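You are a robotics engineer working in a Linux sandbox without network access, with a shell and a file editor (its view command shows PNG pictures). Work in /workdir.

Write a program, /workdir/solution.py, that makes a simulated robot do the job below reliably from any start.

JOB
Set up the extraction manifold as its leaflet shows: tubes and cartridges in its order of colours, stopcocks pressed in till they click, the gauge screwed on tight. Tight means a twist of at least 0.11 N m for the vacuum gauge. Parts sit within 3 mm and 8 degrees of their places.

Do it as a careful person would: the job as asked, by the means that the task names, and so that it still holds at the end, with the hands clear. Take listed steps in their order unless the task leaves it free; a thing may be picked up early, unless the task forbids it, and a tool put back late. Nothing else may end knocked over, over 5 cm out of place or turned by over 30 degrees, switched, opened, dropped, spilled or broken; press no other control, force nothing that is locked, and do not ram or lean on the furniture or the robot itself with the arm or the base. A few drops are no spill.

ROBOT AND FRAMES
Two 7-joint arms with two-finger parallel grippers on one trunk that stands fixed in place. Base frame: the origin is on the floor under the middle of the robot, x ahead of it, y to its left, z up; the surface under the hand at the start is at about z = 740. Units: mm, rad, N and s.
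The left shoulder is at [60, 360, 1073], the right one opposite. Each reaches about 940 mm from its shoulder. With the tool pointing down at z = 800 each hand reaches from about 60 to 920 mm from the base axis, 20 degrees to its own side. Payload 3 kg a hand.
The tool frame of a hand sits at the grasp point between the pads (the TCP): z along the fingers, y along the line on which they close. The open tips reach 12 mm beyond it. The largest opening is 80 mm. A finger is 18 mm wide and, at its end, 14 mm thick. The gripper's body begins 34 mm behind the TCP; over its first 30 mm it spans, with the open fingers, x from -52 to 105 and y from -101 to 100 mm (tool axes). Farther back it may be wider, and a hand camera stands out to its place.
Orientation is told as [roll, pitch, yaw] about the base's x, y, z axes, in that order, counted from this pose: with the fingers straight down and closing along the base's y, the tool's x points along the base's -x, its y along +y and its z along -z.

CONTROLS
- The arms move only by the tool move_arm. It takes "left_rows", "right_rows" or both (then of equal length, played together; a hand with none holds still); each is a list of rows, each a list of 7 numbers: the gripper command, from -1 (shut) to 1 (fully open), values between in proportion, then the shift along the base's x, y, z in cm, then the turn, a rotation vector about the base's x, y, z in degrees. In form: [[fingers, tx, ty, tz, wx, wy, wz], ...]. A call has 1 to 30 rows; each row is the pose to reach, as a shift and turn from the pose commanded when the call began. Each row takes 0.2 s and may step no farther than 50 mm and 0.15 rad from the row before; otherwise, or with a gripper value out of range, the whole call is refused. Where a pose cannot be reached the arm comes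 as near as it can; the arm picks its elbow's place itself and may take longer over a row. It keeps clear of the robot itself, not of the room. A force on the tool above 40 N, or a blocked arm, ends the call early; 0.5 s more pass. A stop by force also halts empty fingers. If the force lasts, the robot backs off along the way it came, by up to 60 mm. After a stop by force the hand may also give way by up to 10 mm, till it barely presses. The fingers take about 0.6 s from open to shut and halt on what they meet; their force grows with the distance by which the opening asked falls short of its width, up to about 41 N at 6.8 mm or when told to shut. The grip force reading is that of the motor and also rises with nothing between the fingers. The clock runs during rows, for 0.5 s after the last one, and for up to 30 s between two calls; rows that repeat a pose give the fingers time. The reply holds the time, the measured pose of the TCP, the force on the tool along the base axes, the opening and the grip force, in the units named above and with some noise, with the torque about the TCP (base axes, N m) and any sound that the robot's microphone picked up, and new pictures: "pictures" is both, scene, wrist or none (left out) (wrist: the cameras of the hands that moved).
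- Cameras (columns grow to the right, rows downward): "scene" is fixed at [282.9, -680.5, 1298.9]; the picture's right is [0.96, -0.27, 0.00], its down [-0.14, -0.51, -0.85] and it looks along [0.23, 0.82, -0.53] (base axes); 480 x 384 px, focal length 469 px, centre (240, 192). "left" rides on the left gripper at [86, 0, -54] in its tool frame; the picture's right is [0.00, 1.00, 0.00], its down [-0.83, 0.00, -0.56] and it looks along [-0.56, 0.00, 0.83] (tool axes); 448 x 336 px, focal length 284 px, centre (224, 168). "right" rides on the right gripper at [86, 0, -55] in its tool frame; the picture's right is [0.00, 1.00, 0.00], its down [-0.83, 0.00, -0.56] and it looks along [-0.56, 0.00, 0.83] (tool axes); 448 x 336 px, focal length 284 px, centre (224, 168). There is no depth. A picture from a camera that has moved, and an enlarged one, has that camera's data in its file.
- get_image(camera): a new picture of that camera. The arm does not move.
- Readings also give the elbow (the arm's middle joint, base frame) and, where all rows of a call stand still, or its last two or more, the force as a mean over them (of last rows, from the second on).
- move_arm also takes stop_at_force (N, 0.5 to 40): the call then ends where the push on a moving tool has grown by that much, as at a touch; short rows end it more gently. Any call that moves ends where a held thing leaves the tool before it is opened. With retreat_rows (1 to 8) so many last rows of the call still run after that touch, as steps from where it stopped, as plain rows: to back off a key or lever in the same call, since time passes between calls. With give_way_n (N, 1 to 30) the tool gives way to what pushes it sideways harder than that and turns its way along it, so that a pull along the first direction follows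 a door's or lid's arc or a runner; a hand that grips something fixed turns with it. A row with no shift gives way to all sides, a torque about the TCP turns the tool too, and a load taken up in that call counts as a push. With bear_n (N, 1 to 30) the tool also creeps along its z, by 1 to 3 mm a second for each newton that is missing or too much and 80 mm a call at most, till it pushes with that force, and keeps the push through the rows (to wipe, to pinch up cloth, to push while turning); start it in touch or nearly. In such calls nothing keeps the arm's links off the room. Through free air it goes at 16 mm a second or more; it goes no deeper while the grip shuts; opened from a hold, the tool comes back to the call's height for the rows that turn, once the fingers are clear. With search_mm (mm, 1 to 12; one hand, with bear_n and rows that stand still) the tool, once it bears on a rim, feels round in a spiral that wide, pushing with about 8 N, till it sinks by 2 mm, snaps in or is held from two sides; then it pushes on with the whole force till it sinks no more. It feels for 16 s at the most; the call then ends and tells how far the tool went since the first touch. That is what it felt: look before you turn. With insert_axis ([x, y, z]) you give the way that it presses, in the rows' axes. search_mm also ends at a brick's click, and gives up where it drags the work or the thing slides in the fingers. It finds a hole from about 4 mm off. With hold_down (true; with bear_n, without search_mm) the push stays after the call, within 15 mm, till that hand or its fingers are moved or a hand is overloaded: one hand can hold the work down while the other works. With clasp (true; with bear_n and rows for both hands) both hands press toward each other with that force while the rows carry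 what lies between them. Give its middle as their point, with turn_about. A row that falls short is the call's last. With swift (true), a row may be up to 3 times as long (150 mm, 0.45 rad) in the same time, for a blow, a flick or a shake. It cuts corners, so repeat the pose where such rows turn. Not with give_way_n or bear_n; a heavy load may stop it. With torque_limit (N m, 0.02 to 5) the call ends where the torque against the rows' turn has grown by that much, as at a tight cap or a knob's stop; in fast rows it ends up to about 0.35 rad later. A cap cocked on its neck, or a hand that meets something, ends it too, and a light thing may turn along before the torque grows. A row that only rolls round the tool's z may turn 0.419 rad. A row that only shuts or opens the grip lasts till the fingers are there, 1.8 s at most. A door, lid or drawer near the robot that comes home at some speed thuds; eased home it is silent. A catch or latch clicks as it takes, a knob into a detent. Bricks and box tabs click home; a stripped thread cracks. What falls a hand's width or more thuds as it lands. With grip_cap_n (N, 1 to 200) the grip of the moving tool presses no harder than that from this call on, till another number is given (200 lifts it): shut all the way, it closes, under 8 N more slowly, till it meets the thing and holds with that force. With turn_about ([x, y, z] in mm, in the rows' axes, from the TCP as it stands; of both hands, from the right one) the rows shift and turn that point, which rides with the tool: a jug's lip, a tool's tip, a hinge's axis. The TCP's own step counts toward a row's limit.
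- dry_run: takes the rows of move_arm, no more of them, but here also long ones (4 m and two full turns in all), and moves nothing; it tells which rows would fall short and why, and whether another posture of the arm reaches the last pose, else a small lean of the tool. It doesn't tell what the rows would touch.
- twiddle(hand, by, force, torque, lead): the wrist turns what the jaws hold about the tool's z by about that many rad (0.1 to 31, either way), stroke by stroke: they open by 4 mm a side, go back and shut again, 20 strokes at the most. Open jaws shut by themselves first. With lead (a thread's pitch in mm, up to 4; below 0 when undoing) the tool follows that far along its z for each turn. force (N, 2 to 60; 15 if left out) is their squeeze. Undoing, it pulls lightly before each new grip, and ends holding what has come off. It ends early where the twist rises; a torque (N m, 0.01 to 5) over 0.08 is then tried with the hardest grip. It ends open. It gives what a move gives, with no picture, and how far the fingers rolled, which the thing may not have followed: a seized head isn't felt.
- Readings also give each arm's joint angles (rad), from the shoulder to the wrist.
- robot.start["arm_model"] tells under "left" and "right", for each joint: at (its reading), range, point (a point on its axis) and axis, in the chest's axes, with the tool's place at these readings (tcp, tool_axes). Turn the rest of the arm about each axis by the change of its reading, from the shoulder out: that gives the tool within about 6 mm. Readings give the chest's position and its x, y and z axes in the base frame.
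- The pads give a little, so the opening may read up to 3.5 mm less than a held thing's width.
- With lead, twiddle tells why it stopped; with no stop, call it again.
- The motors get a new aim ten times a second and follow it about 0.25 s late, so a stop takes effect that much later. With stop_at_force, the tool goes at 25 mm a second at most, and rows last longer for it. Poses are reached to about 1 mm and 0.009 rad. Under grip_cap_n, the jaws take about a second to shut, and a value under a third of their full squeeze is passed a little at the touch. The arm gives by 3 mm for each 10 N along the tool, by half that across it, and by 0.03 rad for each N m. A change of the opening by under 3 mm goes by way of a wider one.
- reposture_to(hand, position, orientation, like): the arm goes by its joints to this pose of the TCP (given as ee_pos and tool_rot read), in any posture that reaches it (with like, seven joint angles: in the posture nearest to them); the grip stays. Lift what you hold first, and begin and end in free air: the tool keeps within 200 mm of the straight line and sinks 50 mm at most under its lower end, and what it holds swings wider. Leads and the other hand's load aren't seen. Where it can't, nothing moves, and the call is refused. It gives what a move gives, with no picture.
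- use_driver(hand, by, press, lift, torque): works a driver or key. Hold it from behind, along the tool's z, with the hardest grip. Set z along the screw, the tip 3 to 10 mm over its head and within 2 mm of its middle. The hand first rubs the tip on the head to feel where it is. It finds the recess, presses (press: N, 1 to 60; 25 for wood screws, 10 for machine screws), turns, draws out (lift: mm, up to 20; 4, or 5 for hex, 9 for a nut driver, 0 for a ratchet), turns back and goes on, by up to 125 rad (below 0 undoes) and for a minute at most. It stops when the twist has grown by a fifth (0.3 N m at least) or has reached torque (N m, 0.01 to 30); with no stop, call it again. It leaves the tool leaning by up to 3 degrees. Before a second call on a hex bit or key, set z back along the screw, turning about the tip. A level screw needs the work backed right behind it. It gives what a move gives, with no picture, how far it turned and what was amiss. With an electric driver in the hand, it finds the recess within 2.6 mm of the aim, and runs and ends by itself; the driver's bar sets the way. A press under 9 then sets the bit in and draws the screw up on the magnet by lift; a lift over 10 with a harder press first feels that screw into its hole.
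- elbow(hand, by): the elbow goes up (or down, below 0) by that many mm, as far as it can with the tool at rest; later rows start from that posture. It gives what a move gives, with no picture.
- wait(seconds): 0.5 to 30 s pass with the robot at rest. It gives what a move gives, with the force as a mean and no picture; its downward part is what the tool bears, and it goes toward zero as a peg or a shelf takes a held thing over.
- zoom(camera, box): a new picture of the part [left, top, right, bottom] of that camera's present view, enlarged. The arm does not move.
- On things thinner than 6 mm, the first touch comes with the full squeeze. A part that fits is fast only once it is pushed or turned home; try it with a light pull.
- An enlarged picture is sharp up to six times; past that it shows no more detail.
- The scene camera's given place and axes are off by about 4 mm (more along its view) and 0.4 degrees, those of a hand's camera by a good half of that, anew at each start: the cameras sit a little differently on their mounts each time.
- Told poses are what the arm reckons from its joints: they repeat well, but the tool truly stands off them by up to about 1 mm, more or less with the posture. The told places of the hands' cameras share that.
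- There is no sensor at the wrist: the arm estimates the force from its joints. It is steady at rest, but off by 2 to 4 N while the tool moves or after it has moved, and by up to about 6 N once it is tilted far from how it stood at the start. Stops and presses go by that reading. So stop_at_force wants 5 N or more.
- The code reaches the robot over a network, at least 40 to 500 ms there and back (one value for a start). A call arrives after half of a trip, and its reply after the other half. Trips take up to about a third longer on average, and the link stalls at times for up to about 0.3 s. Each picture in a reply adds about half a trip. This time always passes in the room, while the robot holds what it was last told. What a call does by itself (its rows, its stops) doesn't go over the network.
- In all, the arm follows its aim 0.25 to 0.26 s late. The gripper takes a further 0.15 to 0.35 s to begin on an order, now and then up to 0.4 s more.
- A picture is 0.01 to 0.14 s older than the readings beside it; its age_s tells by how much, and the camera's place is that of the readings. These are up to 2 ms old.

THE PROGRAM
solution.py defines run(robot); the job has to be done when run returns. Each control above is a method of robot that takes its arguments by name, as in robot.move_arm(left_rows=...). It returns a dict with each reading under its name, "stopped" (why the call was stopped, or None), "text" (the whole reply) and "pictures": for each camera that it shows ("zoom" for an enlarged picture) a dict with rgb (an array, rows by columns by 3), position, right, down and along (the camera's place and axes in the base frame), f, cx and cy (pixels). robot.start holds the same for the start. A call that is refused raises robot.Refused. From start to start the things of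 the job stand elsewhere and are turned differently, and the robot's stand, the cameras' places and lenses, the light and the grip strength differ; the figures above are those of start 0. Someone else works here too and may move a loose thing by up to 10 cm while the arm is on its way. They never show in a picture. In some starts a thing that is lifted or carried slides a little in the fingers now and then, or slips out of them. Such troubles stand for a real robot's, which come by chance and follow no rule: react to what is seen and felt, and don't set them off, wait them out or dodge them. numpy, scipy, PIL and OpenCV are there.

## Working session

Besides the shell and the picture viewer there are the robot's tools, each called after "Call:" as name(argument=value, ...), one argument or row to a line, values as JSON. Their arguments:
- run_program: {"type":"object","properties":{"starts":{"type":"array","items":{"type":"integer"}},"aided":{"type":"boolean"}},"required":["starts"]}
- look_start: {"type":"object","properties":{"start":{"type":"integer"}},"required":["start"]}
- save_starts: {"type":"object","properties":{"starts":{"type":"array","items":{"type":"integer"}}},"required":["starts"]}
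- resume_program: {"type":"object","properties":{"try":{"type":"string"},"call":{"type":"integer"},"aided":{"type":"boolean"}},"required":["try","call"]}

Start 0 reads:
time: 0.0
left_ee_pos: [600.4, 334.9, 1099.6]
left_tool_rot: [0.0, 0.0, 0.002]
left_contact_force: [0.0, 0.0, 0.0]
left_moment: [0.0, 0.0, 0.0]
left_finger_gap: 79.9
left_grasp_force: 0.0
left_joint angles: [0.042, -0.04, 0.005, 2.042, 0.0, 1.14, 0.049]
left_elbow: [130.0, 356.8, 1392.0]
right_ee_pos: [483.0, -204.0, 1124.4]
right_tool_rot: [0.0, 0.0, 0.0]
right_contact_force: [0.0, 0.0, 0.0]
right_moment: [0.0, 0.0, 0.0]
right_finger_gap: 79.9
right_grasp_force: 0.0
right_joint angles: [0.183, -0.333, 0.154, 2.285, 0.054, 1.189, 0.307]
right_elbow: [32.0, -352.1, 1398.0]
chest position: [-0.1, -0.0, 1072.9]
chest axes: [[1.0, 0.0004, 0.0], [-0.0004, 1.0, 0.0], [0.0, 0.0, 1.0]]
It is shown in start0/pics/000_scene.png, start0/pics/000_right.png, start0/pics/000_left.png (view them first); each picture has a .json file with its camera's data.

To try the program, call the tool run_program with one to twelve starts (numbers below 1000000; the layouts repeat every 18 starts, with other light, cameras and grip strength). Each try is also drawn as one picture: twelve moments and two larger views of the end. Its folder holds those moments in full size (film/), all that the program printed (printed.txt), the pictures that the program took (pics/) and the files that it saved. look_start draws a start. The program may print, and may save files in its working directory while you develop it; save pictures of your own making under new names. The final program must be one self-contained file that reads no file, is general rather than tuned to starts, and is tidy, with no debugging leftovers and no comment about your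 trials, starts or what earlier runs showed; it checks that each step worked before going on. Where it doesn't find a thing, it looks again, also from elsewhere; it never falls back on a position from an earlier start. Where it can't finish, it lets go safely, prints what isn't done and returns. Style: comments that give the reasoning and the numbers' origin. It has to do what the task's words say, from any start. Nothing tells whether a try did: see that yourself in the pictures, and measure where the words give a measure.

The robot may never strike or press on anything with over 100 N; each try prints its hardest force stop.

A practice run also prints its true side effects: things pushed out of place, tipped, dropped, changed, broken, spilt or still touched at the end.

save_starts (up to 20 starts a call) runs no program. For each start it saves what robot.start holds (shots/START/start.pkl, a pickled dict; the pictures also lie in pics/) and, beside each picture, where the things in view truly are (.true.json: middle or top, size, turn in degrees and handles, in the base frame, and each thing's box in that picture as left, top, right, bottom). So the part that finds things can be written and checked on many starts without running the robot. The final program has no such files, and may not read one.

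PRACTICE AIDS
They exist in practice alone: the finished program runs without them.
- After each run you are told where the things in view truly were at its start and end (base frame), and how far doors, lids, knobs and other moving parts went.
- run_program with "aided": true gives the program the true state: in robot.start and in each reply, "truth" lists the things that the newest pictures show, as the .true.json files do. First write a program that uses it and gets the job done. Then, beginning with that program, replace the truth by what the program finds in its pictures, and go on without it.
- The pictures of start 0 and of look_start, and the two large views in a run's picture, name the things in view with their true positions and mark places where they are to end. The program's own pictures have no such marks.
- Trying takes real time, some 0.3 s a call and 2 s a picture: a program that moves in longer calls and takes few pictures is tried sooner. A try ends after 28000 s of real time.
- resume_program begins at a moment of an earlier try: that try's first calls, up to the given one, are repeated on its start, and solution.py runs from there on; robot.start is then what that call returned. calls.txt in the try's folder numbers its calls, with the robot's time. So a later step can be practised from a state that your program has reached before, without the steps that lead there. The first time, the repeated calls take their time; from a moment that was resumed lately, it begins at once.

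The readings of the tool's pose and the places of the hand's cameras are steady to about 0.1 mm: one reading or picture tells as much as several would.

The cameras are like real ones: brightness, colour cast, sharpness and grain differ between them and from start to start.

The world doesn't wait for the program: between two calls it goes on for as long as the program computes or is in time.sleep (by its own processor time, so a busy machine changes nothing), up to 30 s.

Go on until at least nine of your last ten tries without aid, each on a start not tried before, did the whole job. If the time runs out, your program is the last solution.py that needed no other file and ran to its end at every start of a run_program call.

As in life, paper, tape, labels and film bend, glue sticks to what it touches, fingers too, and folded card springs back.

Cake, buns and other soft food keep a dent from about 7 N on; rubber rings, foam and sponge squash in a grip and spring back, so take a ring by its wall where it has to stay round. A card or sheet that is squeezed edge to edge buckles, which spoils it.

```bash
cd /workdir; ls -laR . | head -60; cat start0/pics/*.json; nproc; free -g; python3 -V
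```

```text
.:
total 16
drwxr-xr-x  4 agent agent 4096 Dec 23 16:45 .
drwxr-xr-x 22 root  root  4096 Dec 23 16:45 ..
drwxr-xr-x  2 agent agent 4096 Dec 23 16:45 pics
drwxr-xr-x  3 agent agent 4096 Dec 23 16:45 start0

./pics:
total 8
drwxr-xr-x 2 agent agent 4096 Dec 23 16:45 .
drwxr-xr-x 4 agent agent 4096 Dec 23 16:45 ..

./start0:
total 12
drwxr-xr-x 3 agent agent 4096 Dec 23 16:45 .
drwxr-xr-x 4 agent agent 4096 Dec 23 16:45 ..
drwxr-xr-x 2 agent agent 4096 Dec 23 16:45 pics

./start0/pics:
total 752
drwxr-xr-x 2 agent agent   4096 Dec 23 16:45 .
drwxr-xr-x 3 agent agent   4096 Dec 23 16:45 ..
-rw-r--r-- 1 agent agent    192 Jan  1  1970 000_left.json
-rw-r--r-- 1 agent agent 188677 Jan  1  1970 000_left.png
-rw-r--r-- 1 agent agent    196 Jan  1  1970 000_right.json
-rw-r--r-- 1 agent agent 224016 Jan  1  1970 000_right.png
-rw-r--r-- 1 agent agent    197 Jan  1  1970 000_scene.json
-rw-r--r-- 1 agent agent 329148 Jan  1  1970 000_scene.png
{"position": [514.7, 334.3, 1153.3], "right": [-0.0028, 1.0, -0.0019], "down": [0.8268, 0.0034, 0.5625], "along": [0.5625, -0.0, -0.8268], "f": 283.5, "cx": 224.0, "cy": 168.0, "age_s": 0.113}{"position": [396.7, -203.6, 1179.0], "right": [-0.0018, 1.0, -0.0023], "down": [0.8268, 0.0027, 0.5624], "along": [0.5624, -0.0009, -0.8269], "f": 283.5, "cx": 224.0, "cy": 168.0, "age_s": 0.125}{"position": [282.9, -680.5, 1298.9], "right": [0.9636, -0.2673, 0.0], "down": [-0.1418, -0.5111, -0.8478], "along": [0.2266, 0.8169, -0.5304], "f": 468.7, "cx": 240.0, "cy": 192.0, "age_s": 0.113}2
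               total        used        free      shared  buff/cache   available
Mem:               3           0           3           0           0           3
Swap:              0           0           0
Python 3.13.15
```

View /workdir/start0/pics/000_scene.png

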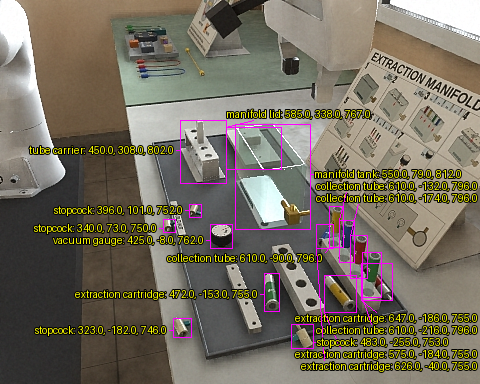

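View /workdir/start0/pics/000_right.png

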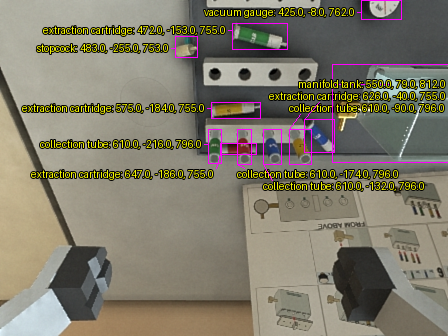

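View /workdir/start0/pics/000_left.png

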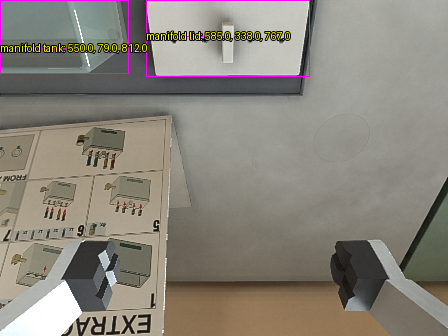

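Call:
save_starts(
  starts=[0,1,2,3,4,5,6,7,8,9,10,11,12,13,14,15,16,17],
)

```text
shots/0: start.pkl, pics/000_scene.true.json, pics/000_right.true.json, pics/000_left.true.json
shots/1: start.pkl, pics/000_scene.true.json, pics/000_right.true.json, pics/000_left.true.json
shots/2: start.pkl, pics/000_scene.true.json, pics/000_right.true.json, pics/000_left.true.json
shots/3: start.pkl, pics/000_scene.true.json, pics/000_right.true.json, pics/000_left.true.json
shots/4: start.pkl, pics/000_scene.true.json, pics/000_right.true.json, pics/000_left.true.json
shots/5: start.pkl, pics/000_scene.true.json, pics/000_right.true.json, pics/000_left.true.json
shots/6: start.pkl, pics/000_scene.true.json, pics/000_right.true.json, pics/000_left.true.json
shots/7: start.pkl, pics/000_scene.true.json, pics/000_right.true.json, pics/000_left.true.json
shots/8: start.pkl, pics/000_scene.true.json, pics/000_right.true.json, pics/000_left.true.json
shots/9: start.pkl, pics/000_scene.true.json, pics/000_right.true.json, pics/000_left.true.json
shots/10: start.pkl, pics/000_scene.true.json, pics/000_right.true.json, pics/000_left.true.json
shots/11: start.pkl, pics/000_scene.true.json, pics/000_right.true.json, pics/000_left.true.json
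shots/12: start.pkl, pics/000_scene.true.json, pics/000_right.true.json, pics/000_left.true.json
shots/13: start.pkl, pics/000_scene.true.json, pics/000_right.true.json, pics/000_left.true.json
shots/14: start.pkl, pics/000_scene.true.json, pics/000_right.true.json, pics/000_left.true.json
shots/15: start.pkl, pics/000_scene.true.json, pics/000_right.true.json, pics/000_left.true.json
shots/16: start.pkl, pics/000_scene.true.json, pics/000_right.true.json, pics/000_left.true.json
shots/17: start.pkl, pics/000_scene.true.json, pics/000_right.true.json, pics/000_left.true.json
```

Call:
look_start(
  start=1,
)

```text
time: 0.0
left_ee_pos: [496.1, 174.8, 1063.1]
left_tool_rot: [0.0, 0.002, 0.002]
left_contact_force: [0.0, 0.0, 0.0]
left_moment: [0.0, 0.0, 0.0]
left_finger_gap: 80.2
left_grasp_force: 0.1
left_joint angles: [0.29, -0.209, 0.108, 2.327, 0.026, 1.026, 0.382]
left_elbow: [71.0, 347.0, 1399.0]
right_ee_pos: [540.2, -169.8, 1047.8]
right_tool_rot: [0.0, 0.004, -0.002]
right_contact_force: [0.0, 0.0, 0.0]
right_moment: [0.0, 0.0, 0.0]
right_finger_gap: 80.2
right_grasp_force: 0.0
right_joint angles: [0.291, -0.066, 0.084, 2.21, 0.007, 1.002, 0.374]
right_elbow: [116.9, -335.9, 1394.1]
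chest position: [0.1, 0.2, 1073.0]
chest axes: [[1.0, 0.0004, 0.0], [-0.0004, 1.0, 0.0], [0.0, 0.0, 1.0]]
pictures: runs/002_start1/pics/000_scene.png, runs/002_start1/pics/000_right.png, runs/002_start1/pics/000_left.png
```

```bash
cd /workdir; ls shots/0 shots/0/pics; python3 -c "
import json,pickle
for c in ['scene','right','left']:
    d=json.load(open(f'shots/0/pics/000_{c}.true.json'))
    print(c)
    if isinstance(d,dict):
        for k,v in d.items():
            if isinstance(v,list):
                print(k)
                for x in v: print('  ',x)
            else: print(k,v)
    else:
        for x in d: print('  ',x)
s=pickle.load(open('shots/0/start.pkl','rb'))
for k,v in s.items():
    if k!='pictures': print(k,v)
print({k:(v if k!='rgb' else v.shape) for k,v in s['pictures']['scene'].items()})
"; pip list 2>/dev/null
```

```text
shots/0:
pics
start.pkl

shots/0/pics:
000_left.json
000_left.png
000_left.true.json
000_right.json
000_right.png
000_right.true.json
000_scene.json
000_scene.png
000_scene.true.json
scene
time_s 0.0
things
   {'name': 'tube carrier', 'centre': [450.0, 308.0, 802.0], 'size': [176.0, 68.0, 112.0], 'yaw': 93.0, 'tilt': 0, 'foot_top_z': [746.0, 858.0], 'box': [180, 120, 226, 183]}
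   {'name': 'manifold lid', 'centre': [585.0, 338.0, 767.0], 'size': [196.0, 88.0, 43.0], 'yaw': -90.0, 'tilt': 0, 'foot_top_z': [746.0, 789.0], 'box': [226, 127, 281, 169]}
   {'name': 'collection tube', 'centre': [610.0, -174.0, 796.0], 'size': [16.0, 16.0, 100.0], 'yaw': -90.0, 'tilt': 0, 'foot_top_z': [746.0, 846.0], 'box': [350, 235, 367, 278]}
   {'name': 'extraction cartridge', 'centre': [647.0, -186.0, 755.0], 'size': [21.0, 21.0, 76.0], 'yaw': -176.0, 'tilt': 88, 'foot_top_z': [740.0, 769.0], 'box': [361, 263, 392, 300]}
   {'name': 'collection tube', 'centre': [610.0, -90.0, 796.0], 'size': [16.0, 16.0, 100.0], 'yaw': -90.0, 'tilt': 0, 'foot_top_z': [746.0, 846.0], 'box': [329, 206, 343, 247]}
   {'name': 'extraction cartridge', 'centre': [575.0, -184.0, 755.0], 'size': [21.0, 21.0, 76.0], 'yaw': 5.0, 'tilt': 88, 'foot_top_z': [740.0, 769.0], 'box': [324, 275, 356, 312]}
   {'name': 'collection tube', 'centre': [610.0, -216.0, 796.0], 'size': [16.0, 16.0, 100.0], 'yaw': -90.0, 'tilt': 0, 'foot_top_z': [746.0, 846.0], 'box': [362, 252, 381, 297]}
   {'name': 'extraction cartridge', 'centre': [472.0, -153.0, 755.0], 'size': [21.0, 21.0, 76.0], 'yaw': -14.0, 'tilt': 88, 'foot_top_z': [741.0, 769.0], 'box': [264, 273, 279, 311]}
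   {'name': 'collection tube', 'centre': [610.0, -132.0, 796.0], 'size': [16.0, 16.0, 100.0], 'yaw': -90.0, 'tilt': 0, 'foot_top_z': [746.0, 846.0], 'box': [339, 220, 354, 262]}
   {'name': 'extraction cartridge', 'centre': [626.0, -40.0, 755.0], 'size': [21.0, 21.0, 76.0], 'yaw': -45.0, 'tilt': 88, 'foot_top_z': [740.0, 769.0], 'box': [316, 224, 333, 248]}
   {'name': 'stopcock', 'centre': [396.0, 101.0, 752.0], 'size': [14.0, 24.0, 34.0], 'yaw': 157.0, 'tilt': 90, 'foot_top_z': [742.0, 762.0], 'box': [189, 204, 201, 217]}
   {'name': 'stopcock', 'centre': [323.0, -182.0, 746.0], 'size': [14.0, 24.0, 34.0], 'yaw': 12.0, 'tilt': 90, 'foot_top_z': [737.0, 755.0], 'box': [173, 318, 191, 337]}
   {'name': 'stopcock', 'centre': [340.0, 73.0, 750.0], 'size': [14.0, 24.0, 34.0], 'yaw': -2.0, 'tilt': 90, 'foot_top_z': [737.0, 762.0], 'box': [163, 219, 175, 232]}
   {'name': 'stopcock', 'centre': [483.0, -255.0, 753.0], 'size': [14.0, 24.0, 34.0], 'yaw': 66.0, 'tilt': 124, 'foot_top_z': [734.0, 772.0], 'box': [291, 324, 313, 348]}
   {'name': 'vacuum gauge', 'centre': [425.0, -8.0, 762.0], 'size': [40.0, 40.0, 32.0], 'yaw': 60.0, 'tilt': 0, 'foot_top_z': [746.0, 778.0], 'box': [210, 224, 232, 248]}
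   {'name': 'manifold tank', 'centre': [550.0, 79.0, 812.0], 'size': [254.0, 88.0, 133.0], 'yaw': -90.0, 'tilt': 0, 'foot_top_z': [746.0, 879.0], 'box': [235, 124, 310, 229]}
right
time_s 0.0
things
   {'name': 'tube carrier', 'centre': [450.0, 308.0, 802.0], 'size': [176.0, 68.0, 112.0], 'yaw': 93.0, 'tilt': 0, 'foot_top_z': [746.0, 858.0]}
   {'name': 'manifold lid', 'centre': [585.0, 338.0, 767.0], 'size': [196.0, 88.0, 43.0], 'yaw': -90.0, 'tilt': 0, 'foot_top_z': [746.0, 789.0]}
   {'name': 'collection tube', 'centre': [610.0, -174.0, 796.0], 'size': [16.0, 16.0, 100.0], 'yaw': -90.0, 'tilt': 0, 'foot_top_z': [746.0, 846.0], 'box': [237, 129, 251, 164]}
   {'name': 'extraction cartridge', 'centre': [647.0, -186.0, 755.0], 'size': [21.0, 21.0, 76.0], 'yaw': -176.0, 'tilt': 88, 'foot_top_z': [740.0, 769.0], 'box': [220, 143, 256, 154]}
   {'name': 'collection tube', 'centre': [610.0, -90.0, 796.0], 'size': [16.0, 16.0, 100.0], 'yaw': -90.0, 'tilt': 0, 'foot_top_z': [746.0, 846.0], 'box': [289, 129, 311, 164]}
   {'name': 'extraction cartridge', 'centre': [575.0, -184.0, 755.0], 'size': [21.0, 21.0, 76.0], 'yaw': 5.0, 'tilt': 88, 'foot_top_z': [740.0, 769.0], 'box': [211, 102, 260, 118]}
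   {'name': 'collection tube', 'centre': [610.0, -216.0, 796.0], 'size': [16.0, 16.0, 100.0], 'yaw': -90.0, 'tilt': 0, 'foot_top_z': [746.0, 846.0], 'box': [208, 129, 221, 163]}
   {'name': 'extraction cartridge', 'centre': [472.0, -153.0, 755.0], 'size': [21.0, 21.0, 76.0], 'yaw': -14.0, 'tilt': 88, 'foot_top_z': [741.0, 769.0], 'box': [232, 23, 287, 49]}
   {'name': 'collection tube', 'centre': [610.0, -132.0, 796.0], 'size': [16.0, 16.0, 100.0], 'yaw': -90.0, 'tilt': 0, 'foot_top_z': [746.0, 846.0], 'box': [263, 129, 281, 164]}
   {'name': 'extraction cartridge', 'centre': [626.0, -40.0, 755.0], 'size': [21.0, 21.0, 76.0], 'yaw': -45.0, 'tilt': 88, 'foot_top_z': [740.0, 769.0], 'box': [304, 119, 334, 152]}
   {'name': 'stopcock', 'centre': [396.0, 101.0, 752.0], 'size': [14.0, 24.0, 34.0], 'yaw': 157.0, 'tilt': 90, 'foot_top_z': [742.0, 762.0]}
   {'name': 'stopcock', 'centre': [323.0, -182.0, 746.0], 'size': [14.0, 24.0, 34.0], 'yaw': 12.0, 'tilt': 90, 'foot_top_z': [737.0, 755.0]}
   {'name': 'stopcock', 'centre': [340.0, 73.0, 750.0], 'size': [14.0, 24.0, 34.0], 'yaw': -2.0, 'tilt': 90, 'foot_top_z': [737.0, 762.0]}
   {'name': 'stopcock', 'centre': [483.0, -255.0, 753.0], 'size': [14.0, 24.0, 34.0], 'yaw': 66.0, 'tilt': 124, 'foot_top_z': [734.0, 772.0], 'box': [175, 36, 197, 57]}
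   {'name': 'vacuum gauge', 'centre': [425.0, -8.0, 762.0], 'size': [40.0, 40.0, 32.0], 'yaw': 60.0, 'tilt': 0, 'foot_top_z': [746.0, 778.0], 'box': [361, 0, 401, 19]}
   {'name': 'manifold tank', 'centre': [550.0, 79.0, 812.0], 'size': [254.0, 88.0, 133.0], 'yaw': -90.0, 'tilt': 0, 'foot_top_z': [746.0, 879.0], 'box': [332, 64, 448, 162]}
left
time_s 0.0
things
   {'name': 'tube carrier', 'centre': [450.0, 308.0, 802.0], 'size': [176.0, 68.0, 112.0], 'yaw': 93.0, 'tilt': 0, 'foot_top_z': [746.0, 858.0]}
   {'name': 'manifold lid', 'centre': [585.0, 338.0, 767.0], 'size': [196.0, 88.0, 43.0], 'yaw': -90.0, 'tilt': 0, 'foot_top_z': [746.0, 789.0], 'box': [146, 0, 309, 76]}
   {'name': 'collection tube', 'centre': [610.0, -174.0, 796.0], 'size': [16.0, 16.0, 100.0], 'yaw': -90.0, 'tilt': 0, 'foot_top_z': [746.0, 846.0]}
   {'name': 'extraction cartridge', 'centre': [647.0, -186.0, 755.0], 'size': [21.0, 21.0, 76.0], 'yaw': -176.0, 'tilt': 88, 'foot_top_z': [740.0, 769.0]}
   {'name': 'collection tube', 'centre': [610.0, -90.0, 796.0], 'size': [16.0, 16.0, 100.0], 'yaw': -90.0, 'tilt': 0, 'foot_top_z': [746.0, 846.0]}
   {'name': 'extraction cartridge', 'centre': [575.0, -184.0, 755.0], 'size': [21.0, 21.0, 76.0], 'yaw': 5.0, 'tilt': 88, 'foot_top_z': [740.0, 769.0]}
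   {'name': 'collection tube', 'centre': [610.0, -216.0, 796.0], 'size': [16.0, 16.0, 100.0], 'yaw': -90.0, 'tilt': 0, 'foot_top_z': [746.0, 846.0]}
   {'name': 'extraction cartridge', 'centre': [472.0, -153.0, 755.0], 'size': [21.0, 21.0, 76.0], 'yaw': -14.0, 'tilt': 88, 'foot_top_z': [741.0, 769.0]}
   {'name': 'collection tube', 'centre': [610.0, -132.0, 796.0], 'size': [16.0, 16.0, 100.0], 'yaw': -90.0, 'tilt': 0, 'foot_top_z': [746.0, 846.0]}
   {'name': 'extraction cartridge', 'centre': [626.0, -40.0, 755.0], 'size': [21.0, 21.0, 76.0], 'yaw': -45.0, 'tilt': 88, 'foot_top_z': [740.0, 769.0]}
   {'name': 'stopcock', 'centre': [396.0, 101.0, 752.0], 'size': [14.0, 24.0, 34.0], 'yaw': 157.0, 'tilt': 90, 'foot_top_z': [742.0, 762.0]}
   {'name': 'stopcock', 'centre': [323.0, -182.0, 746.0], 'size': [14.0, 24.0, 34.0], 'yaw': 12.0, 'tilt': 90, 'foot_top_z': [737.0, 755.0]}
   {'name': 'stopcock', 'centre': [340.0, 73.0, 750.0], 'size': [14.0, 24.0, 34.0], 'yaw': -2.0, 'tilt': 90, 'foot_top_z': [737.0, 762.0]}
   {'name': 'stopcock', 'centre': [483.0, -255.0, 753.0], 'size': [14.0, 24.0, 34.0], 'yaw': 66.0, 'tilt': 124, 'foot_top_z': [734.0, 772.0]}
   {'name': 'vacuum gauge', 'centre': [425.0, -8.0, 762.0], 'size': [40.0, 40.0, 32.0], 'yaw': 60.0, 'tilt': 0, 'foot_top_z': [746.0, 778.0]}
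   {'name': 'manifold tank', 'centre': [550.0, 79.0, 812.0], 'size': [254.0, 88.0, 133.0], 'yaw': -90.0, 'tilt': 0, 'foot_top_z': [746.0, 879.0], 'box': [0, 0, 128, 73]}
stopped None
text time: 0.0
left_ee_pos: [600.4, 334.9, 1099.6]
left_tool_rot: [0.0, 0.0, 0.002]
left_contact_force: [0.0, 0.0, 0.0]
left_moment: [0.0, 0.0, 0.0]
left_finger_gap: 79.9
left_grasp_force: 0.0
left_joint angles: [0.042, -0.04, 0.005, 2.042, 0.0, 1.14, 0.049]
left_elbow: [130.0, 356.8, 1392.0]
right_ee_pos: [483.0, -204.0, 1124.4]
right_tool_rot: [0.0, 0.0, 0.0]
right_contact_force: [0.0, 0.0, 0.0]
right_moment: [0.0, 0.0, 0.0]
right_finger_gap: 79.9
right_grasp_force: 0.0
right_joint angles: [0.183, -0.333, 0.154, 2.285, 0.054, 1.189, 0.307]
right_elbow: [32.0, -352.1, 1398.0]
chest position: [-0.1, -0.0, 1072.9]
chest axes: [[1.0, 0.0004, 0.0], [-0.0004, 1.0, 0.0], [0.0, 0.0, 1.0]]
time 0.0
left_ee_pos [600.4, 334.9, 1099.6]
left_tool_rot [0.0, 0.0, 0.002]
left_contact_force [0.0, 0.0, 0.0]
left_moment [0.0, 0.0, 0.0]
left_finger_gap 79.9
left_grasp_force 0.0
left_joint angles [0.042, -0.04, 0.005, 2.042, 0.0, 1.14, 0.049]
left_elbow [130.0, 356.8, 1392.0]
right_ee_pos [483.0, -204.0, 1124.4]
right_tool_rot [0.0, 0.0, 0.0]
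right_contact_force [0.0, 0.0, 0.0]
right_moment [0.0, 0.0, 0.0]
right_finger_gap 79.9
right_grasp_force 0.0
right_joint angles [0.183, -0.333, 0.154, 2.285, 0.054, 1.189, 0.307]
right_elbow [32.0, -352.1, 1398.0]
chest position [-0.1, -0.0, 1072.9]
chest axes [[1.0, 0.0004, 0.0], [-0.0004, 1.0, 0.0], [0.0, 0.0, 1.0]]
arm_model {'left': {'at': [0.04206, -0.03997, 0.00506, 2.04204, 0.0, 1.13918, 0.04835], 'range': [[-2.86234, 2.86234], [-1.72788, 1.72788], [-2.86234, 2.86234], [0.10472, 3.03687], [-2.86234, 2.86234], [-0.57596, 3.12414], [-3.64774, 2.07694]], 'point': [[60.0, 360.0, 0.0], [60.0, 360.0, 0.0], [47.4, 360.5, 315.7], [129.7, 356.7, 319.0], [512.6, 338.7, 233.5], [512.6, 338.7, 233.5], [600.6, 334.5, 126.5]], 'axis': [[0.0, 0.0, -1.0], [0.042, 0.9991, 0.0], [0.0399, -0.0017, -0.9992], [0.047, 0.9989, 0.0002], [-0.9074, 0.0426, 0.4181], [0.047, 0.9989, 0.0002], [-0.0004, -0.0002, 1.0]], 'slides': [False, False, False, False, False, False, False], 'tcp': [600.6, 334.5, 26.5], 'tool_axes': [[-1.0, -0.0013, -0.0004], [-0.0013, 1.0, 0.0002], [0.0004, 0.0002, -1.0]]}, 'right': {'at': [0.18309, -0.33371, 0.15341, 2.28394, 0.05358, 1.18839, 0.30805], 'range': [[-2.86234, 2.86234], [-1.72788, 1.72788], [-2.86234, 2.86234], [0.10472, 3.03687], [-2.86234, 2.86234], [-0.57596, 3.12414], [-3.64774, 2.07694]], 'point': [[60.0, -360.0, 0.0], [60.0, -360.0, 0.0], [-41.8, -378.8, 298.6], [31.7, -352.4, 325.3], [399.1, -230.8, 258.3], [399.1, -230.8, 258.3], [483.0, -204.2, 151.3]], 'axis': [[0.0, 0.0, 1.0], [-0.1821, 0.9833, 0.0], [-0.322, -0.0596, 0.9449], [-0.322, 0.9454, -0.0501], [0.884, 0.2813, -0.3734], [-0.3034, 0.9529, -0.0004], [0.0, -0.0004, -1.0]], 'slides': [False, False, False, False, False, False, False], 'tcp': [482.9, -204.2, 51.3], 'tool_axes': [[-1.0, -0.0003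, 0.0], [-0.0003, 1.0, -0.0004], [0.0, -0.0004, -1.0]]}}
{'position': array([ 282.9, -680.5, 1298.9]), 'right': array([ 0.9636, -0.2673,  0.    ]), 'down': array([-0.1418, -0.5111, -0.8478]), 'along': array([ 0.2266,  0.8169, -0.5304]), 'f': 468.7, 'cx': 240.0, 'cy': 192.0, 'age_s': 0.113, 'rgb': (384, 480, 3)}
```

View /workdir/runs/002_start1/pics/000_scene.png

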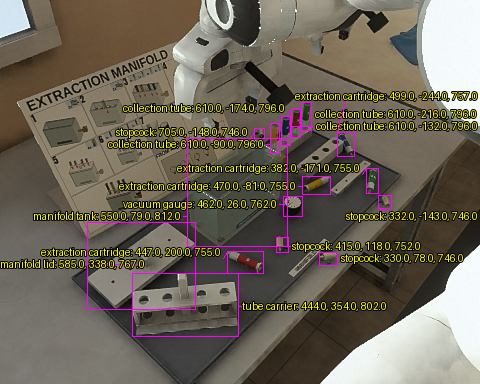

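```bash
cd /workdir; mkdir -p tmp; python3 -c "
from PIL import Image
for k in range(2):
    W=Image.new('RGB',(480*3,384*3))
    for i in range(9):
        W.paste(Image.open(f'shots/{k*9+i}/pics/000_scene.png'),(480*(i%3),384*(i//3)))
    W.save(f'tmp/m{k}.png')
import json,pickle
for i in range(18):
    s=pickle.load(open(f'shots/{i}/start.pkl','rb'))
    print('==',i,s['pictures']['scene']['position'],s['pictures']['scene']['f'],s['pictures']['left']['f'],s['left_ee_pos'],s['right_ee_pos'],s['chest position'])
    d=json.load(open(f'shots/{i}/pics/000_scene.true.json'))
    for t in sorted(d['things'],key=lambda t:t['name']):
        print('   ',t['name'][:12],t['centre'],t['size'],t['yaw'],t['tilt'],t['foot_top_z'])
" > tmp/all.txt; grep == tmp/all.txt; grep -E "manifold|carrier" tmp/all.txt
```

```text
== 0 [ 282.9 -680.5 1298.9] 468.7 283.5 [600.4, 334.9, 1099.6] [483.0, -204.0, 1124.4] [-0.1, -0.0, 1072.9]
== 1 [  60.4  631.4 1486.7] 471.1 283.5 [496.1, 174.8, 1063.1] [540.2, -169.8, 1047.8] [0.1, 0.2, 1073.0]
== 2 [ 167.   957.2 1730.6] 527.5 283.5 [543.8, 242.0, 1083.3] [485.2, -208.5, 1047.7] [0.0, -0.0, 1072.9]
== 3 [ -38.6 -663.9 1508.8] 500.2 283.5 [546.6, 36.0, 1084.4] [481.7, -319.2, 1128.8] [0.0, 0.0, 1072.9]
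== 4 [ 112.   174.8 2125. ] 527.5 283.5 [516.9, 334.0, 1042.2] [586.4, -124.6, 1135.8] [0.1, -0.1, 1073.2]
== 5 [ -27.3 1041.2 1719.9] 527.5 283.5 [492.3, 295.7, 1077.3] [599.0, -199.4, 1059.5] [0.1, 0.1, 1073.1]
== 6 [  94.7  666.5 1459. ] 475.9 283.5 [583.3, 341.2, 1129.9] [554.6, -177.1, 1117.8] [0.1, -0.1, 1072.9]
== 7 [ 136.8  910.9 1858.7] 527.5 283.5 [614.3, 292.3, 1110.3] [470.5, -224.6, 1080.8] [-0.1, -0.1, 1073.0]
== 8 [ -52.5  923.9 1596.4] 527.5 283.5 [582.9, 153.6, 1123.1] [568.5, -263.2, 1044.0] [-0.1, 0.1, 1073.1]
== 9 [ 144.4  591.5 1537.2] 403.1 283.5 [332.3, 48.7, 1123.8] [455.8, -334.8, 1129.4] [-0.2, 0.0, 1073.0]
== 10 [   3.2  680.1 1451.4] 527.5 283.5 [497.8, 187.8, 1090.3] [523.0, -297.2, 1077.7] [-0.1, 0.1, 1073.0]
== 11 [ 219.  1025.7 1686.9] 527.5 283.5 [652.1, 237.7, 1132.2] [528.4, -270.5, 1037.1] [0.0, 0.0, 1073.0]
== 12 [ 194.6  919.3 1650.7] 527.5 283.5 [585.8, 2.5, 1057.0] [460.6, -428.8, 1089.5] [-0.1, -0.1, 1072.8]
== 13 [ 298.1  789.8 1369. ] 455.7 283.5 [469.6, 231.3, 1062.0] [548.6, -209.0, 1064.9] [0.0, -0.0, 1073.0]
== 14 [  80.4 -518.2 1563. ] 527.5 283.5 [634.7, 192.9, 1040.3] [493.0, -263.0, 1129.4] [-0.0, 0.2, 1072.9]
== 15 [ 176.   790.8 1597.3] 366.7 283.5 [543.1, 200.4, 1135.9] [496.4, -238.0, 1132.3] [-0.1, 0.1, 1073.1]
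== 16 [ 223.9  594.1 1570. ] 471.7 283.5 [408.7, 31.8, 1099.1] [537.1, -440.2, 1048.8] [-0.1, -0.0, 1073.1]
== 17 [  55.1 -713.6 1547.5] 443.0 283.5 [562.7, 199.3, 1140.5] [572.8, -317.4, 1120.7] [0.1, -0.2, 1073.1]
    manifold lid [585.0, 338.0, 767.0] [196.0, 88.0, 43.0] -90.0 0 [746.0, 789.0]
    manifold tan [550.0, 79.0, 812.0] [254.0, 88.0, 133.0] -90.0 0 [746.0, 879.0]
    tube carrier [450.0, 308.0, 802.0] [176.0, 68.0, 112.0] 93.0 0 [746.0, 858.0]
    manifold lid [585.0, 338.0, 767.0] [196.0, 88.0, 43.0] -90.0 0 [746.0, 789.0]
    manifold tan [550.0, 79.0, 812.0] [254.0, 88.0, 133.0] -90.0 0 [746.0, 879.0]
    tube carrier [444.0, 354.0, 802.0] [176.0, 68.0, 112.0] -131.0 0 [746.0, 858.0]
    manifold lid [585.0, 338.0, 767.0] [196.0, 88.0, 43.0] -90.0 0 [746.0, 789.0]
    manifold tan [550.0, 79.0, 812.0] [254.0, 88.0, 133.0] -90.0 0 [746.0, 879.0]
    tube carrier [460.0, 338.0, 802.0] [176.0, 68.0, 112.0] -90.0 0 [746.0, 858.0]
    manifold lid [510.0, 297.0, 767.0] [196.0, 88.0, 43.0] 165.0 0 [746.0, 789.0]
    manifold tan [500.0, 29.0, 812.0] [254.0, 88.0, 133.0] -90.0 0 [746.0, 879.0]
    tube carrier [345.0, 243.0, 802.0] [176.0, 68.0, 112.0] 83.0 0 [746.0, 858.0]
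    manifold lid [685.0, 388.0, 767.0] [196.0, 88.0, 43.0] -90.0 0 [746.0, 789.0]
    manifold tan [650.0, 129.0, 812.0] [254.0, 88.0, 133.0] -90.0 0 [746.0, 879.0]
    tube carrier [497.0, 355.0, 802.0] [176.0, 68.0, 112.0] -86.0 0 [746.0, 858.0]
    manifold kit [455.0, 150.0, 758.0] [700.0, 320.0, 36.0] -90.0 0 [740.0, 776.0]
    manifold lid [535.0, 388.0, 767.0] [196.0, 88.0, 43.0] -90.0 0 [746.0, 789.0]
    manifold tan [500.0, 129.0, 812.0] [254.0, 88.0, 133.0] -90.0 0 [746.0, 879.0]
    tube carrier [410.0, 388.0, 802.0] [176.0, 68.0, 112.0] -90.0 0 [746.0, 858.0]
    manifold lid [635.0, 338.0, 767.0] [196.0, 88.0, 43.0] -90.0 0 [746.0, 789.0]
    manifold tan [600.0, 79.0, 812.0] [254.0, 88.0, 133.0] -90.0 0 [746.0, 879.0]
    tube carrier [510.0, 338.0, 802.0] [176.0, 68.0, 112.0] -90.0 0 [746.0, 858.0]
    manifold lid [635.0, 388.0, 767.0] [196.0, 88.0, 43.0] -90.0 0 [746.0, 789.0]
    manifold tan [600.0, 129.0, 812.0] [254.0, 88.0, 133.0] -90.0 0 [746.0, 879.0]
    tube carrier [510.0, 388.0, 802.0] [176.0, 68.0, 112.0] -90.0 0 [746.0, 858.0]
    manifold lid [685.0, 288.0, 767.0] [196.0, 88.0, 43.0] -90.0 0 [746.0, 789.0]
    manifold tan [650.0, 29.0, 812.0] [254.0, 88.0, 133.0] -90.0 0 [746.0, 879.0]
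    tube carrier [526.0, 298.0, 802.0] [176.0, 68.0, 112.0] 112.0 0 [746.0, 858.0]
    manifold lid [535.0, 238.0, 767.0] [196.0, 88.0, 43.0] -90.0 0 [746.0, 789.0]
    manifold tan [500.0, -21.0, 812.0] [254.0, 88.0, 133.0] -90.0 0 [746.0, 879.0]
    tube carrier [399.0, 253.0, 802.0] [176.0, 68.0, 112.0] -54.0 0 [746.0, 858.0]
    manifold lid [685.0, 338.0, 767.0] [196.0, 88.0, 43.0] -90.0 0 [746.0, 789.0]
    manifold tan [650.0, 79.0, 812.0] [254.0, 88.0, 133.0] -90.0 0 [746.0, 879.0]
    tube carrier [560.0, 338.0, 802.0] [176.0, 68.0, 112.0] -90.0 0 [746.0, 858.0]
    manifold lid [585.0, 338.0, 767.0] [196.0, 88.0, 43.0] -90.0 0 [746.0, 789.0]
    tube carrier [460.0, 338.0, 802.0] [176.0, 68.0, 112.0] -90.0 0 [746.0, 858.0]
    manifold lid [635.0, 238.0, 767.0] [196.0, 88.0, 43.0] -90.0 0 [746.0, 789.0]
    manifold tan [600.0, -21.0, 812.0] [254.0, 88.0, 133.0] -90.0 0 [746.0, 879.0]
    tube carrier [510.0, 238.0, 802.0] [176.0, 68.0, 112.0] -90.0 0 [746.0, 858.0]
    manifold lid [735.0, 338.0, 767.0] [196.0, 88.0, 43.0] -90.0 0 [746.0, 789.0]
    manifold tan [700.0, 79.0, 812.0] [254.0, 88.0, 133.0] -90.0 0 [746.0, 879.0]
    tube carrier [629.0, 349.0, 802.0] [176.0, 68.0, 112.0] 81.0 0 [746.0, 858.0]
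    manifold lid [538.0, 321.0, 767.0] [196.0, 88.0, 43.0] 93.0 0 [746.0, 789.0]
    manifold tan [500.0, 79.0, 812.0] [254.0, 88.0, 133.0] -90.0 0 [746.0, 879.0]
    manifold lid [535.0, 438.0, 767.0] [196.0, 88.0, 43.0] -90.0 0 [746.0, 789.0]
    manifold tan [500.0, 179.0, 812.0] [254.0, 88.0, 133.0] -90.0 0 [746.0, 879.0]
    tube carrier [386.0, 449.0, 802.0] [176.0, 68.0, 112.0] -45.0 0 [746.0, 858.0]
    manifold lid [535.0, 238.0, 767.0] [196.0, 88.0, 43.0] -90.0 0 [746.0, 789.0]
    manifold tan [500.0, -21.0, 812.0] [254.0, 88.0, 133.0] -90.0 0 [746.0, 879.0]
    tube carrier [400.0, 211.0, 802.0] [176.0, 68.0, 112.0] 88.0 0 [746.0, 858.0]
    manifold lid [535.0, 238.0, 767.0] [196.0, 88.0, 43.0] -90.0 0 [746.0, 789.0]
    manifold tan [500.0, -21.0, 812.0] [254.0, 88.0, 133.0] -90.0 0 [746.0, 879.0]
    tube carrier [396.0, 219.0, 802.0] [176.0, 68.0, 112.0] 102.0 0 [746.0, 858.0]
```

View /workdir/tmp/m0.png

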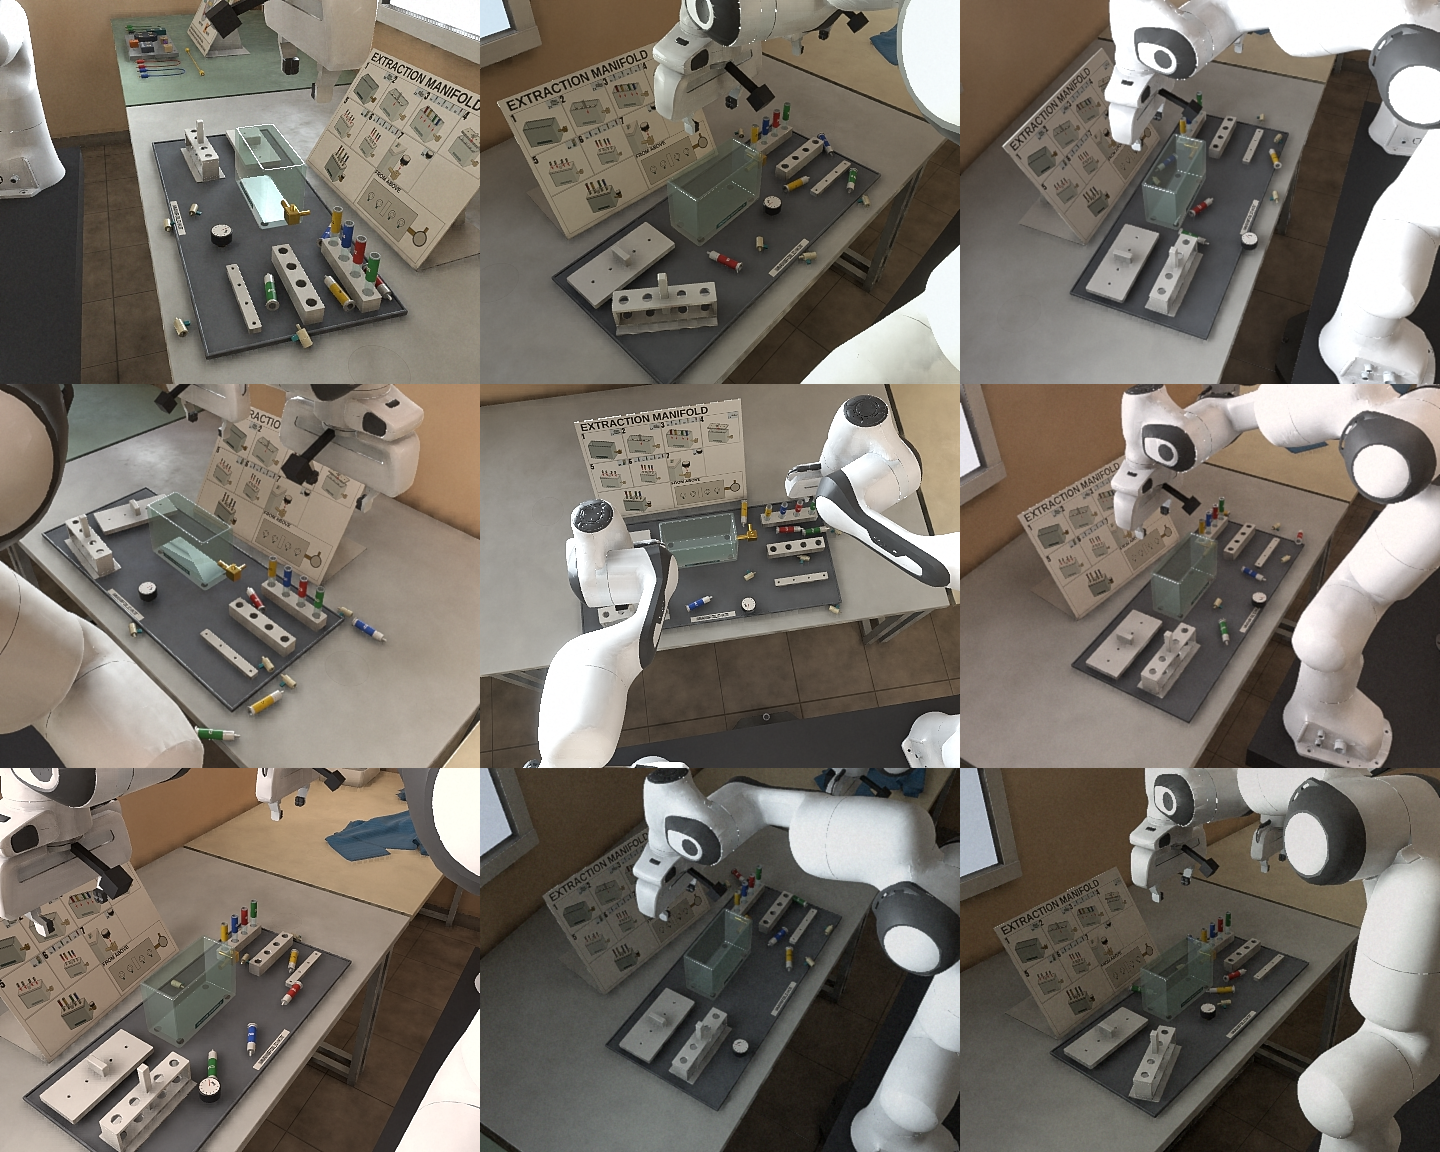

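View /workdir/tmp/m1.png

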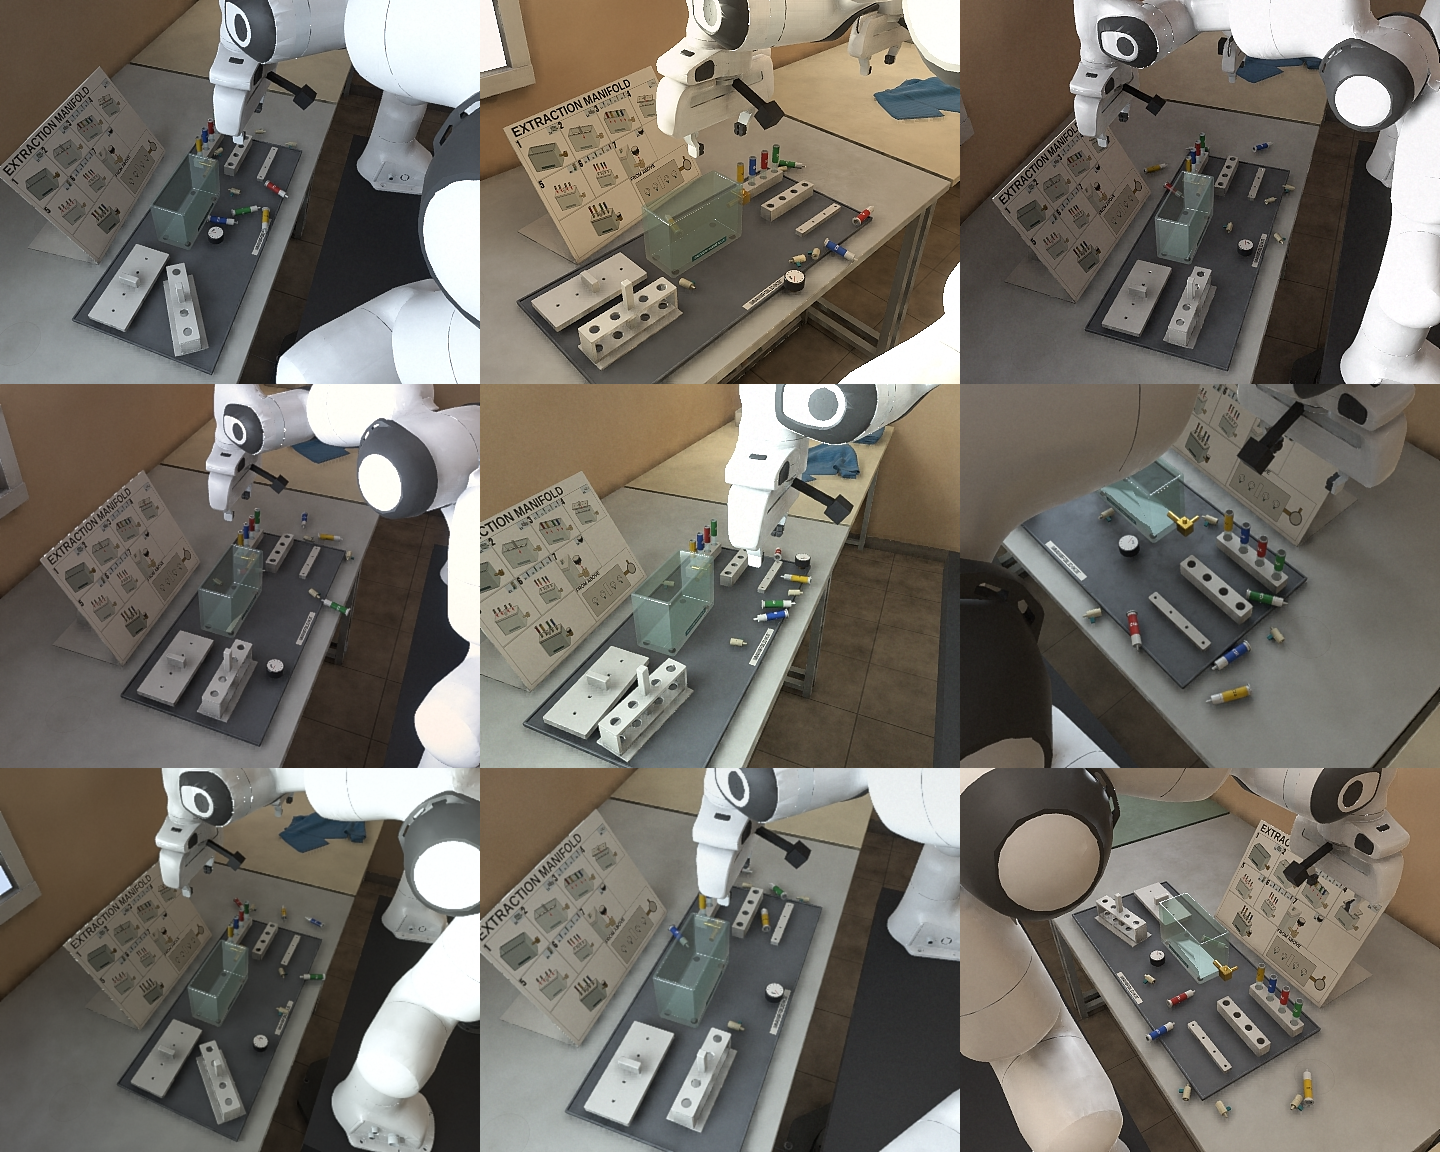

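```bash
cd /workdir; cat > solution.py <<'EOF'
import numpy as np
from PIL import Image
def run(robot):
    k=0
    for box in ([90,10,275,155],[95,40,185,112],[180,28,270,100],[100,85,190,157],[180,70,270,142],[170,120,290,200],[270,100,370,220]):
        r=robot.zoom(camera='scene',box=box)
        p=r['pictures']['zoom']
        print({a:(b if a!='rgb' else b.shape) for a,b in p.items()}, r['time'])
        print(r['text'])
EOF
```

```text
(no output)
```

Call:
run_program(
  starts=[4],
)

```text
start 4: the program crashed; ended at 1 s after 1 calls; force stops 0; side effects: none; picture: runs/003_start4/film.png
truly, at the start (base frame, mm): tube carrier middle [497.0, 355.0, 802.0], turned -86.0 degrees; manifold lid middle [685.0, 388.0, 767.0], turned -90.0 degrees; collection tube middle [710.0, -124.0, 796.0], turned -90.0 degrees; extraction cartridge middle [674.0, -100.0, 755.0], turned 176.0 degrees; collection tube middle [710.0, -40.0, 796.0], turned -90.0 degrees; extraction cartridge middle [740.0, 20.0, 756.0], turned 79.0 degrees; collection tube middle [710.0, -166.0, 796.0], turned -90.0 degrees; extraction cartridge middle [659.0, -172.0, 757.0], turned -178.0 degrees; collection tube middle [710.0, -82.0, 796.0], turned -90.0 degrees; extraction cartridge middle [500.0, 181.0, 755.0], turned -162.0 degrees; stopcock middle [430.0, -180.0, 746.0], turned 145.0 degrees; stopcock middle [656.0, -227.0, 746.0], turned -67.0 degrees; stopcock middle [561.0, 35.0, 752.0], turned -157.0 degrees; stopcock middle [582.0, -119.0, 752.0], turned -24.0 degrees; vacuum gauge middle [471.0, 53.0, 762.0], turned -158.0 degrees; manifold tank middle [650.0, 129.0, 812.0], turned -90.0 degrees
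truly, at the end (base frame, mm): tube carrier middle [497.0, 355.0, 802.0], turned -86.0 degrees; manifold lid middle [685.0, 388.0, 767.0], turned -90.0 degrees; collection tube middle [710.0, -124.0, 796.0], turned -90.0 degrees; extraction cartridge middle [674.0, -100.0, 755.0], turned 176.0 degrees; collection tube middle [710.0, -40.0, 796.0], turned -90.0 degrees; extraction cartridge middle [740.0, 20.0, 756.0], turned 79.0 degrees; collection tube middle [710.0, -166.0, 796.0], turned -90.0 degrees; extraction cartridge middle [659.0, -172.0, 757.0], turned -178.0 degrees; collection tube middle [710.0, -82.0, 796.0], turned -90.0 degrees; extraction cartridge middle [500.0, 181.0, 755.0], turned -162.0 degrees; stopcock middle [430.0, -180.0, 746.0], turned 145.0 degrees; stopcock middle [656.0, -227.0, 746.0], turned -67.0 degrees; stopcock middle [561.0, 35.0, 752.0], turned -157.0 degrees; stopcock middle [582.0, -119.0, 752.0], turned -24.0 degrees; vacuum gauge middle [471.0, 53.0, 762.0], turned -158.0 degrees; manifold tank middle [650.0, 129.0, 812.0], turned -90.0 degrees
Traceback (most recent call last):
  File "solution.py", line 8, in run
    print({a:(b if a!='rgb' else b.shape) for a,b in p.items()}, r['time'])
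                                                                 ~^^^^^^^^
KeyError: 'time'
```

```bash
cd /workdir; cat > solution.py <<'EOF'
import numpy as np
from PIL import Image
from scipy.spatial.transform import Rotation as Rot
R0=np.diag([-1.,1,-1])
def pose(r,h):
    return np.array(r[h+'_ee_pos'],float), Rot.from_euler('xyz',r[h+'_tool_rot']).as_matrix()@R0
class A:
    def __init__(s,robot,h):
        s.robot=robot;s.h=h;s.p,s.R=pose(robot.start,h);s.g=1
    def go(s,p,R=None,**kw):
        p=np.array(p,float); R=s.R if R is None else R
        w=Rot.from_matrix(R@s.R.T).as_rotvec(); d=p-s.p
        n=int(max(np.linalg.norm(d)/40,np.linalg.norm(w)/0.14))+1
        rows=[[s.g,*(d*(i+1)/n/10),*np.degrees(w*(i+1)/n)] for i in range(n)]
        rows.append(rows[-1])
        r=s.robot.move_arm(**{s.h+'_rows':rows},**kw)
        s.p,s.R=p,R
        print(r['text'])
        return r
def run(robot):
    def z(c,box):
        r=robot.zoom(camera=c,box=box)
        p=r['pictures']['zoom']
        print({a:(b if a!='rgb' else b.shape) for a,b in p.items()})
        print(r['text'])
    z('scene',[90,10,275,155])
    L=A(robot,'left');Rr=A(robot,'right')
    Rr.go([500,-330,1135])
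    Ry=lambda d:Rot.from_euler('y',d,degrees=True).as_matrix()
    L.go([700,120,1100],Ry(-25)@R0,pictures='wrist')
    z('left',[0,0,448,336])
    for b in ([60,0,224,123],[224,0,388,123],[60,100,224,223],[224,100,388,223]):
        z('left',b)
    L.go([450,300,1100],R0)
    Rr.go([560,-80,1000],R0,pictures='wrist')
    for b in ([0,0,224,168],[224,0,448,168],[0,100,224,268],[224,100,448,268]):
        z('right',b)
EOF
```

```text
(no output)
```

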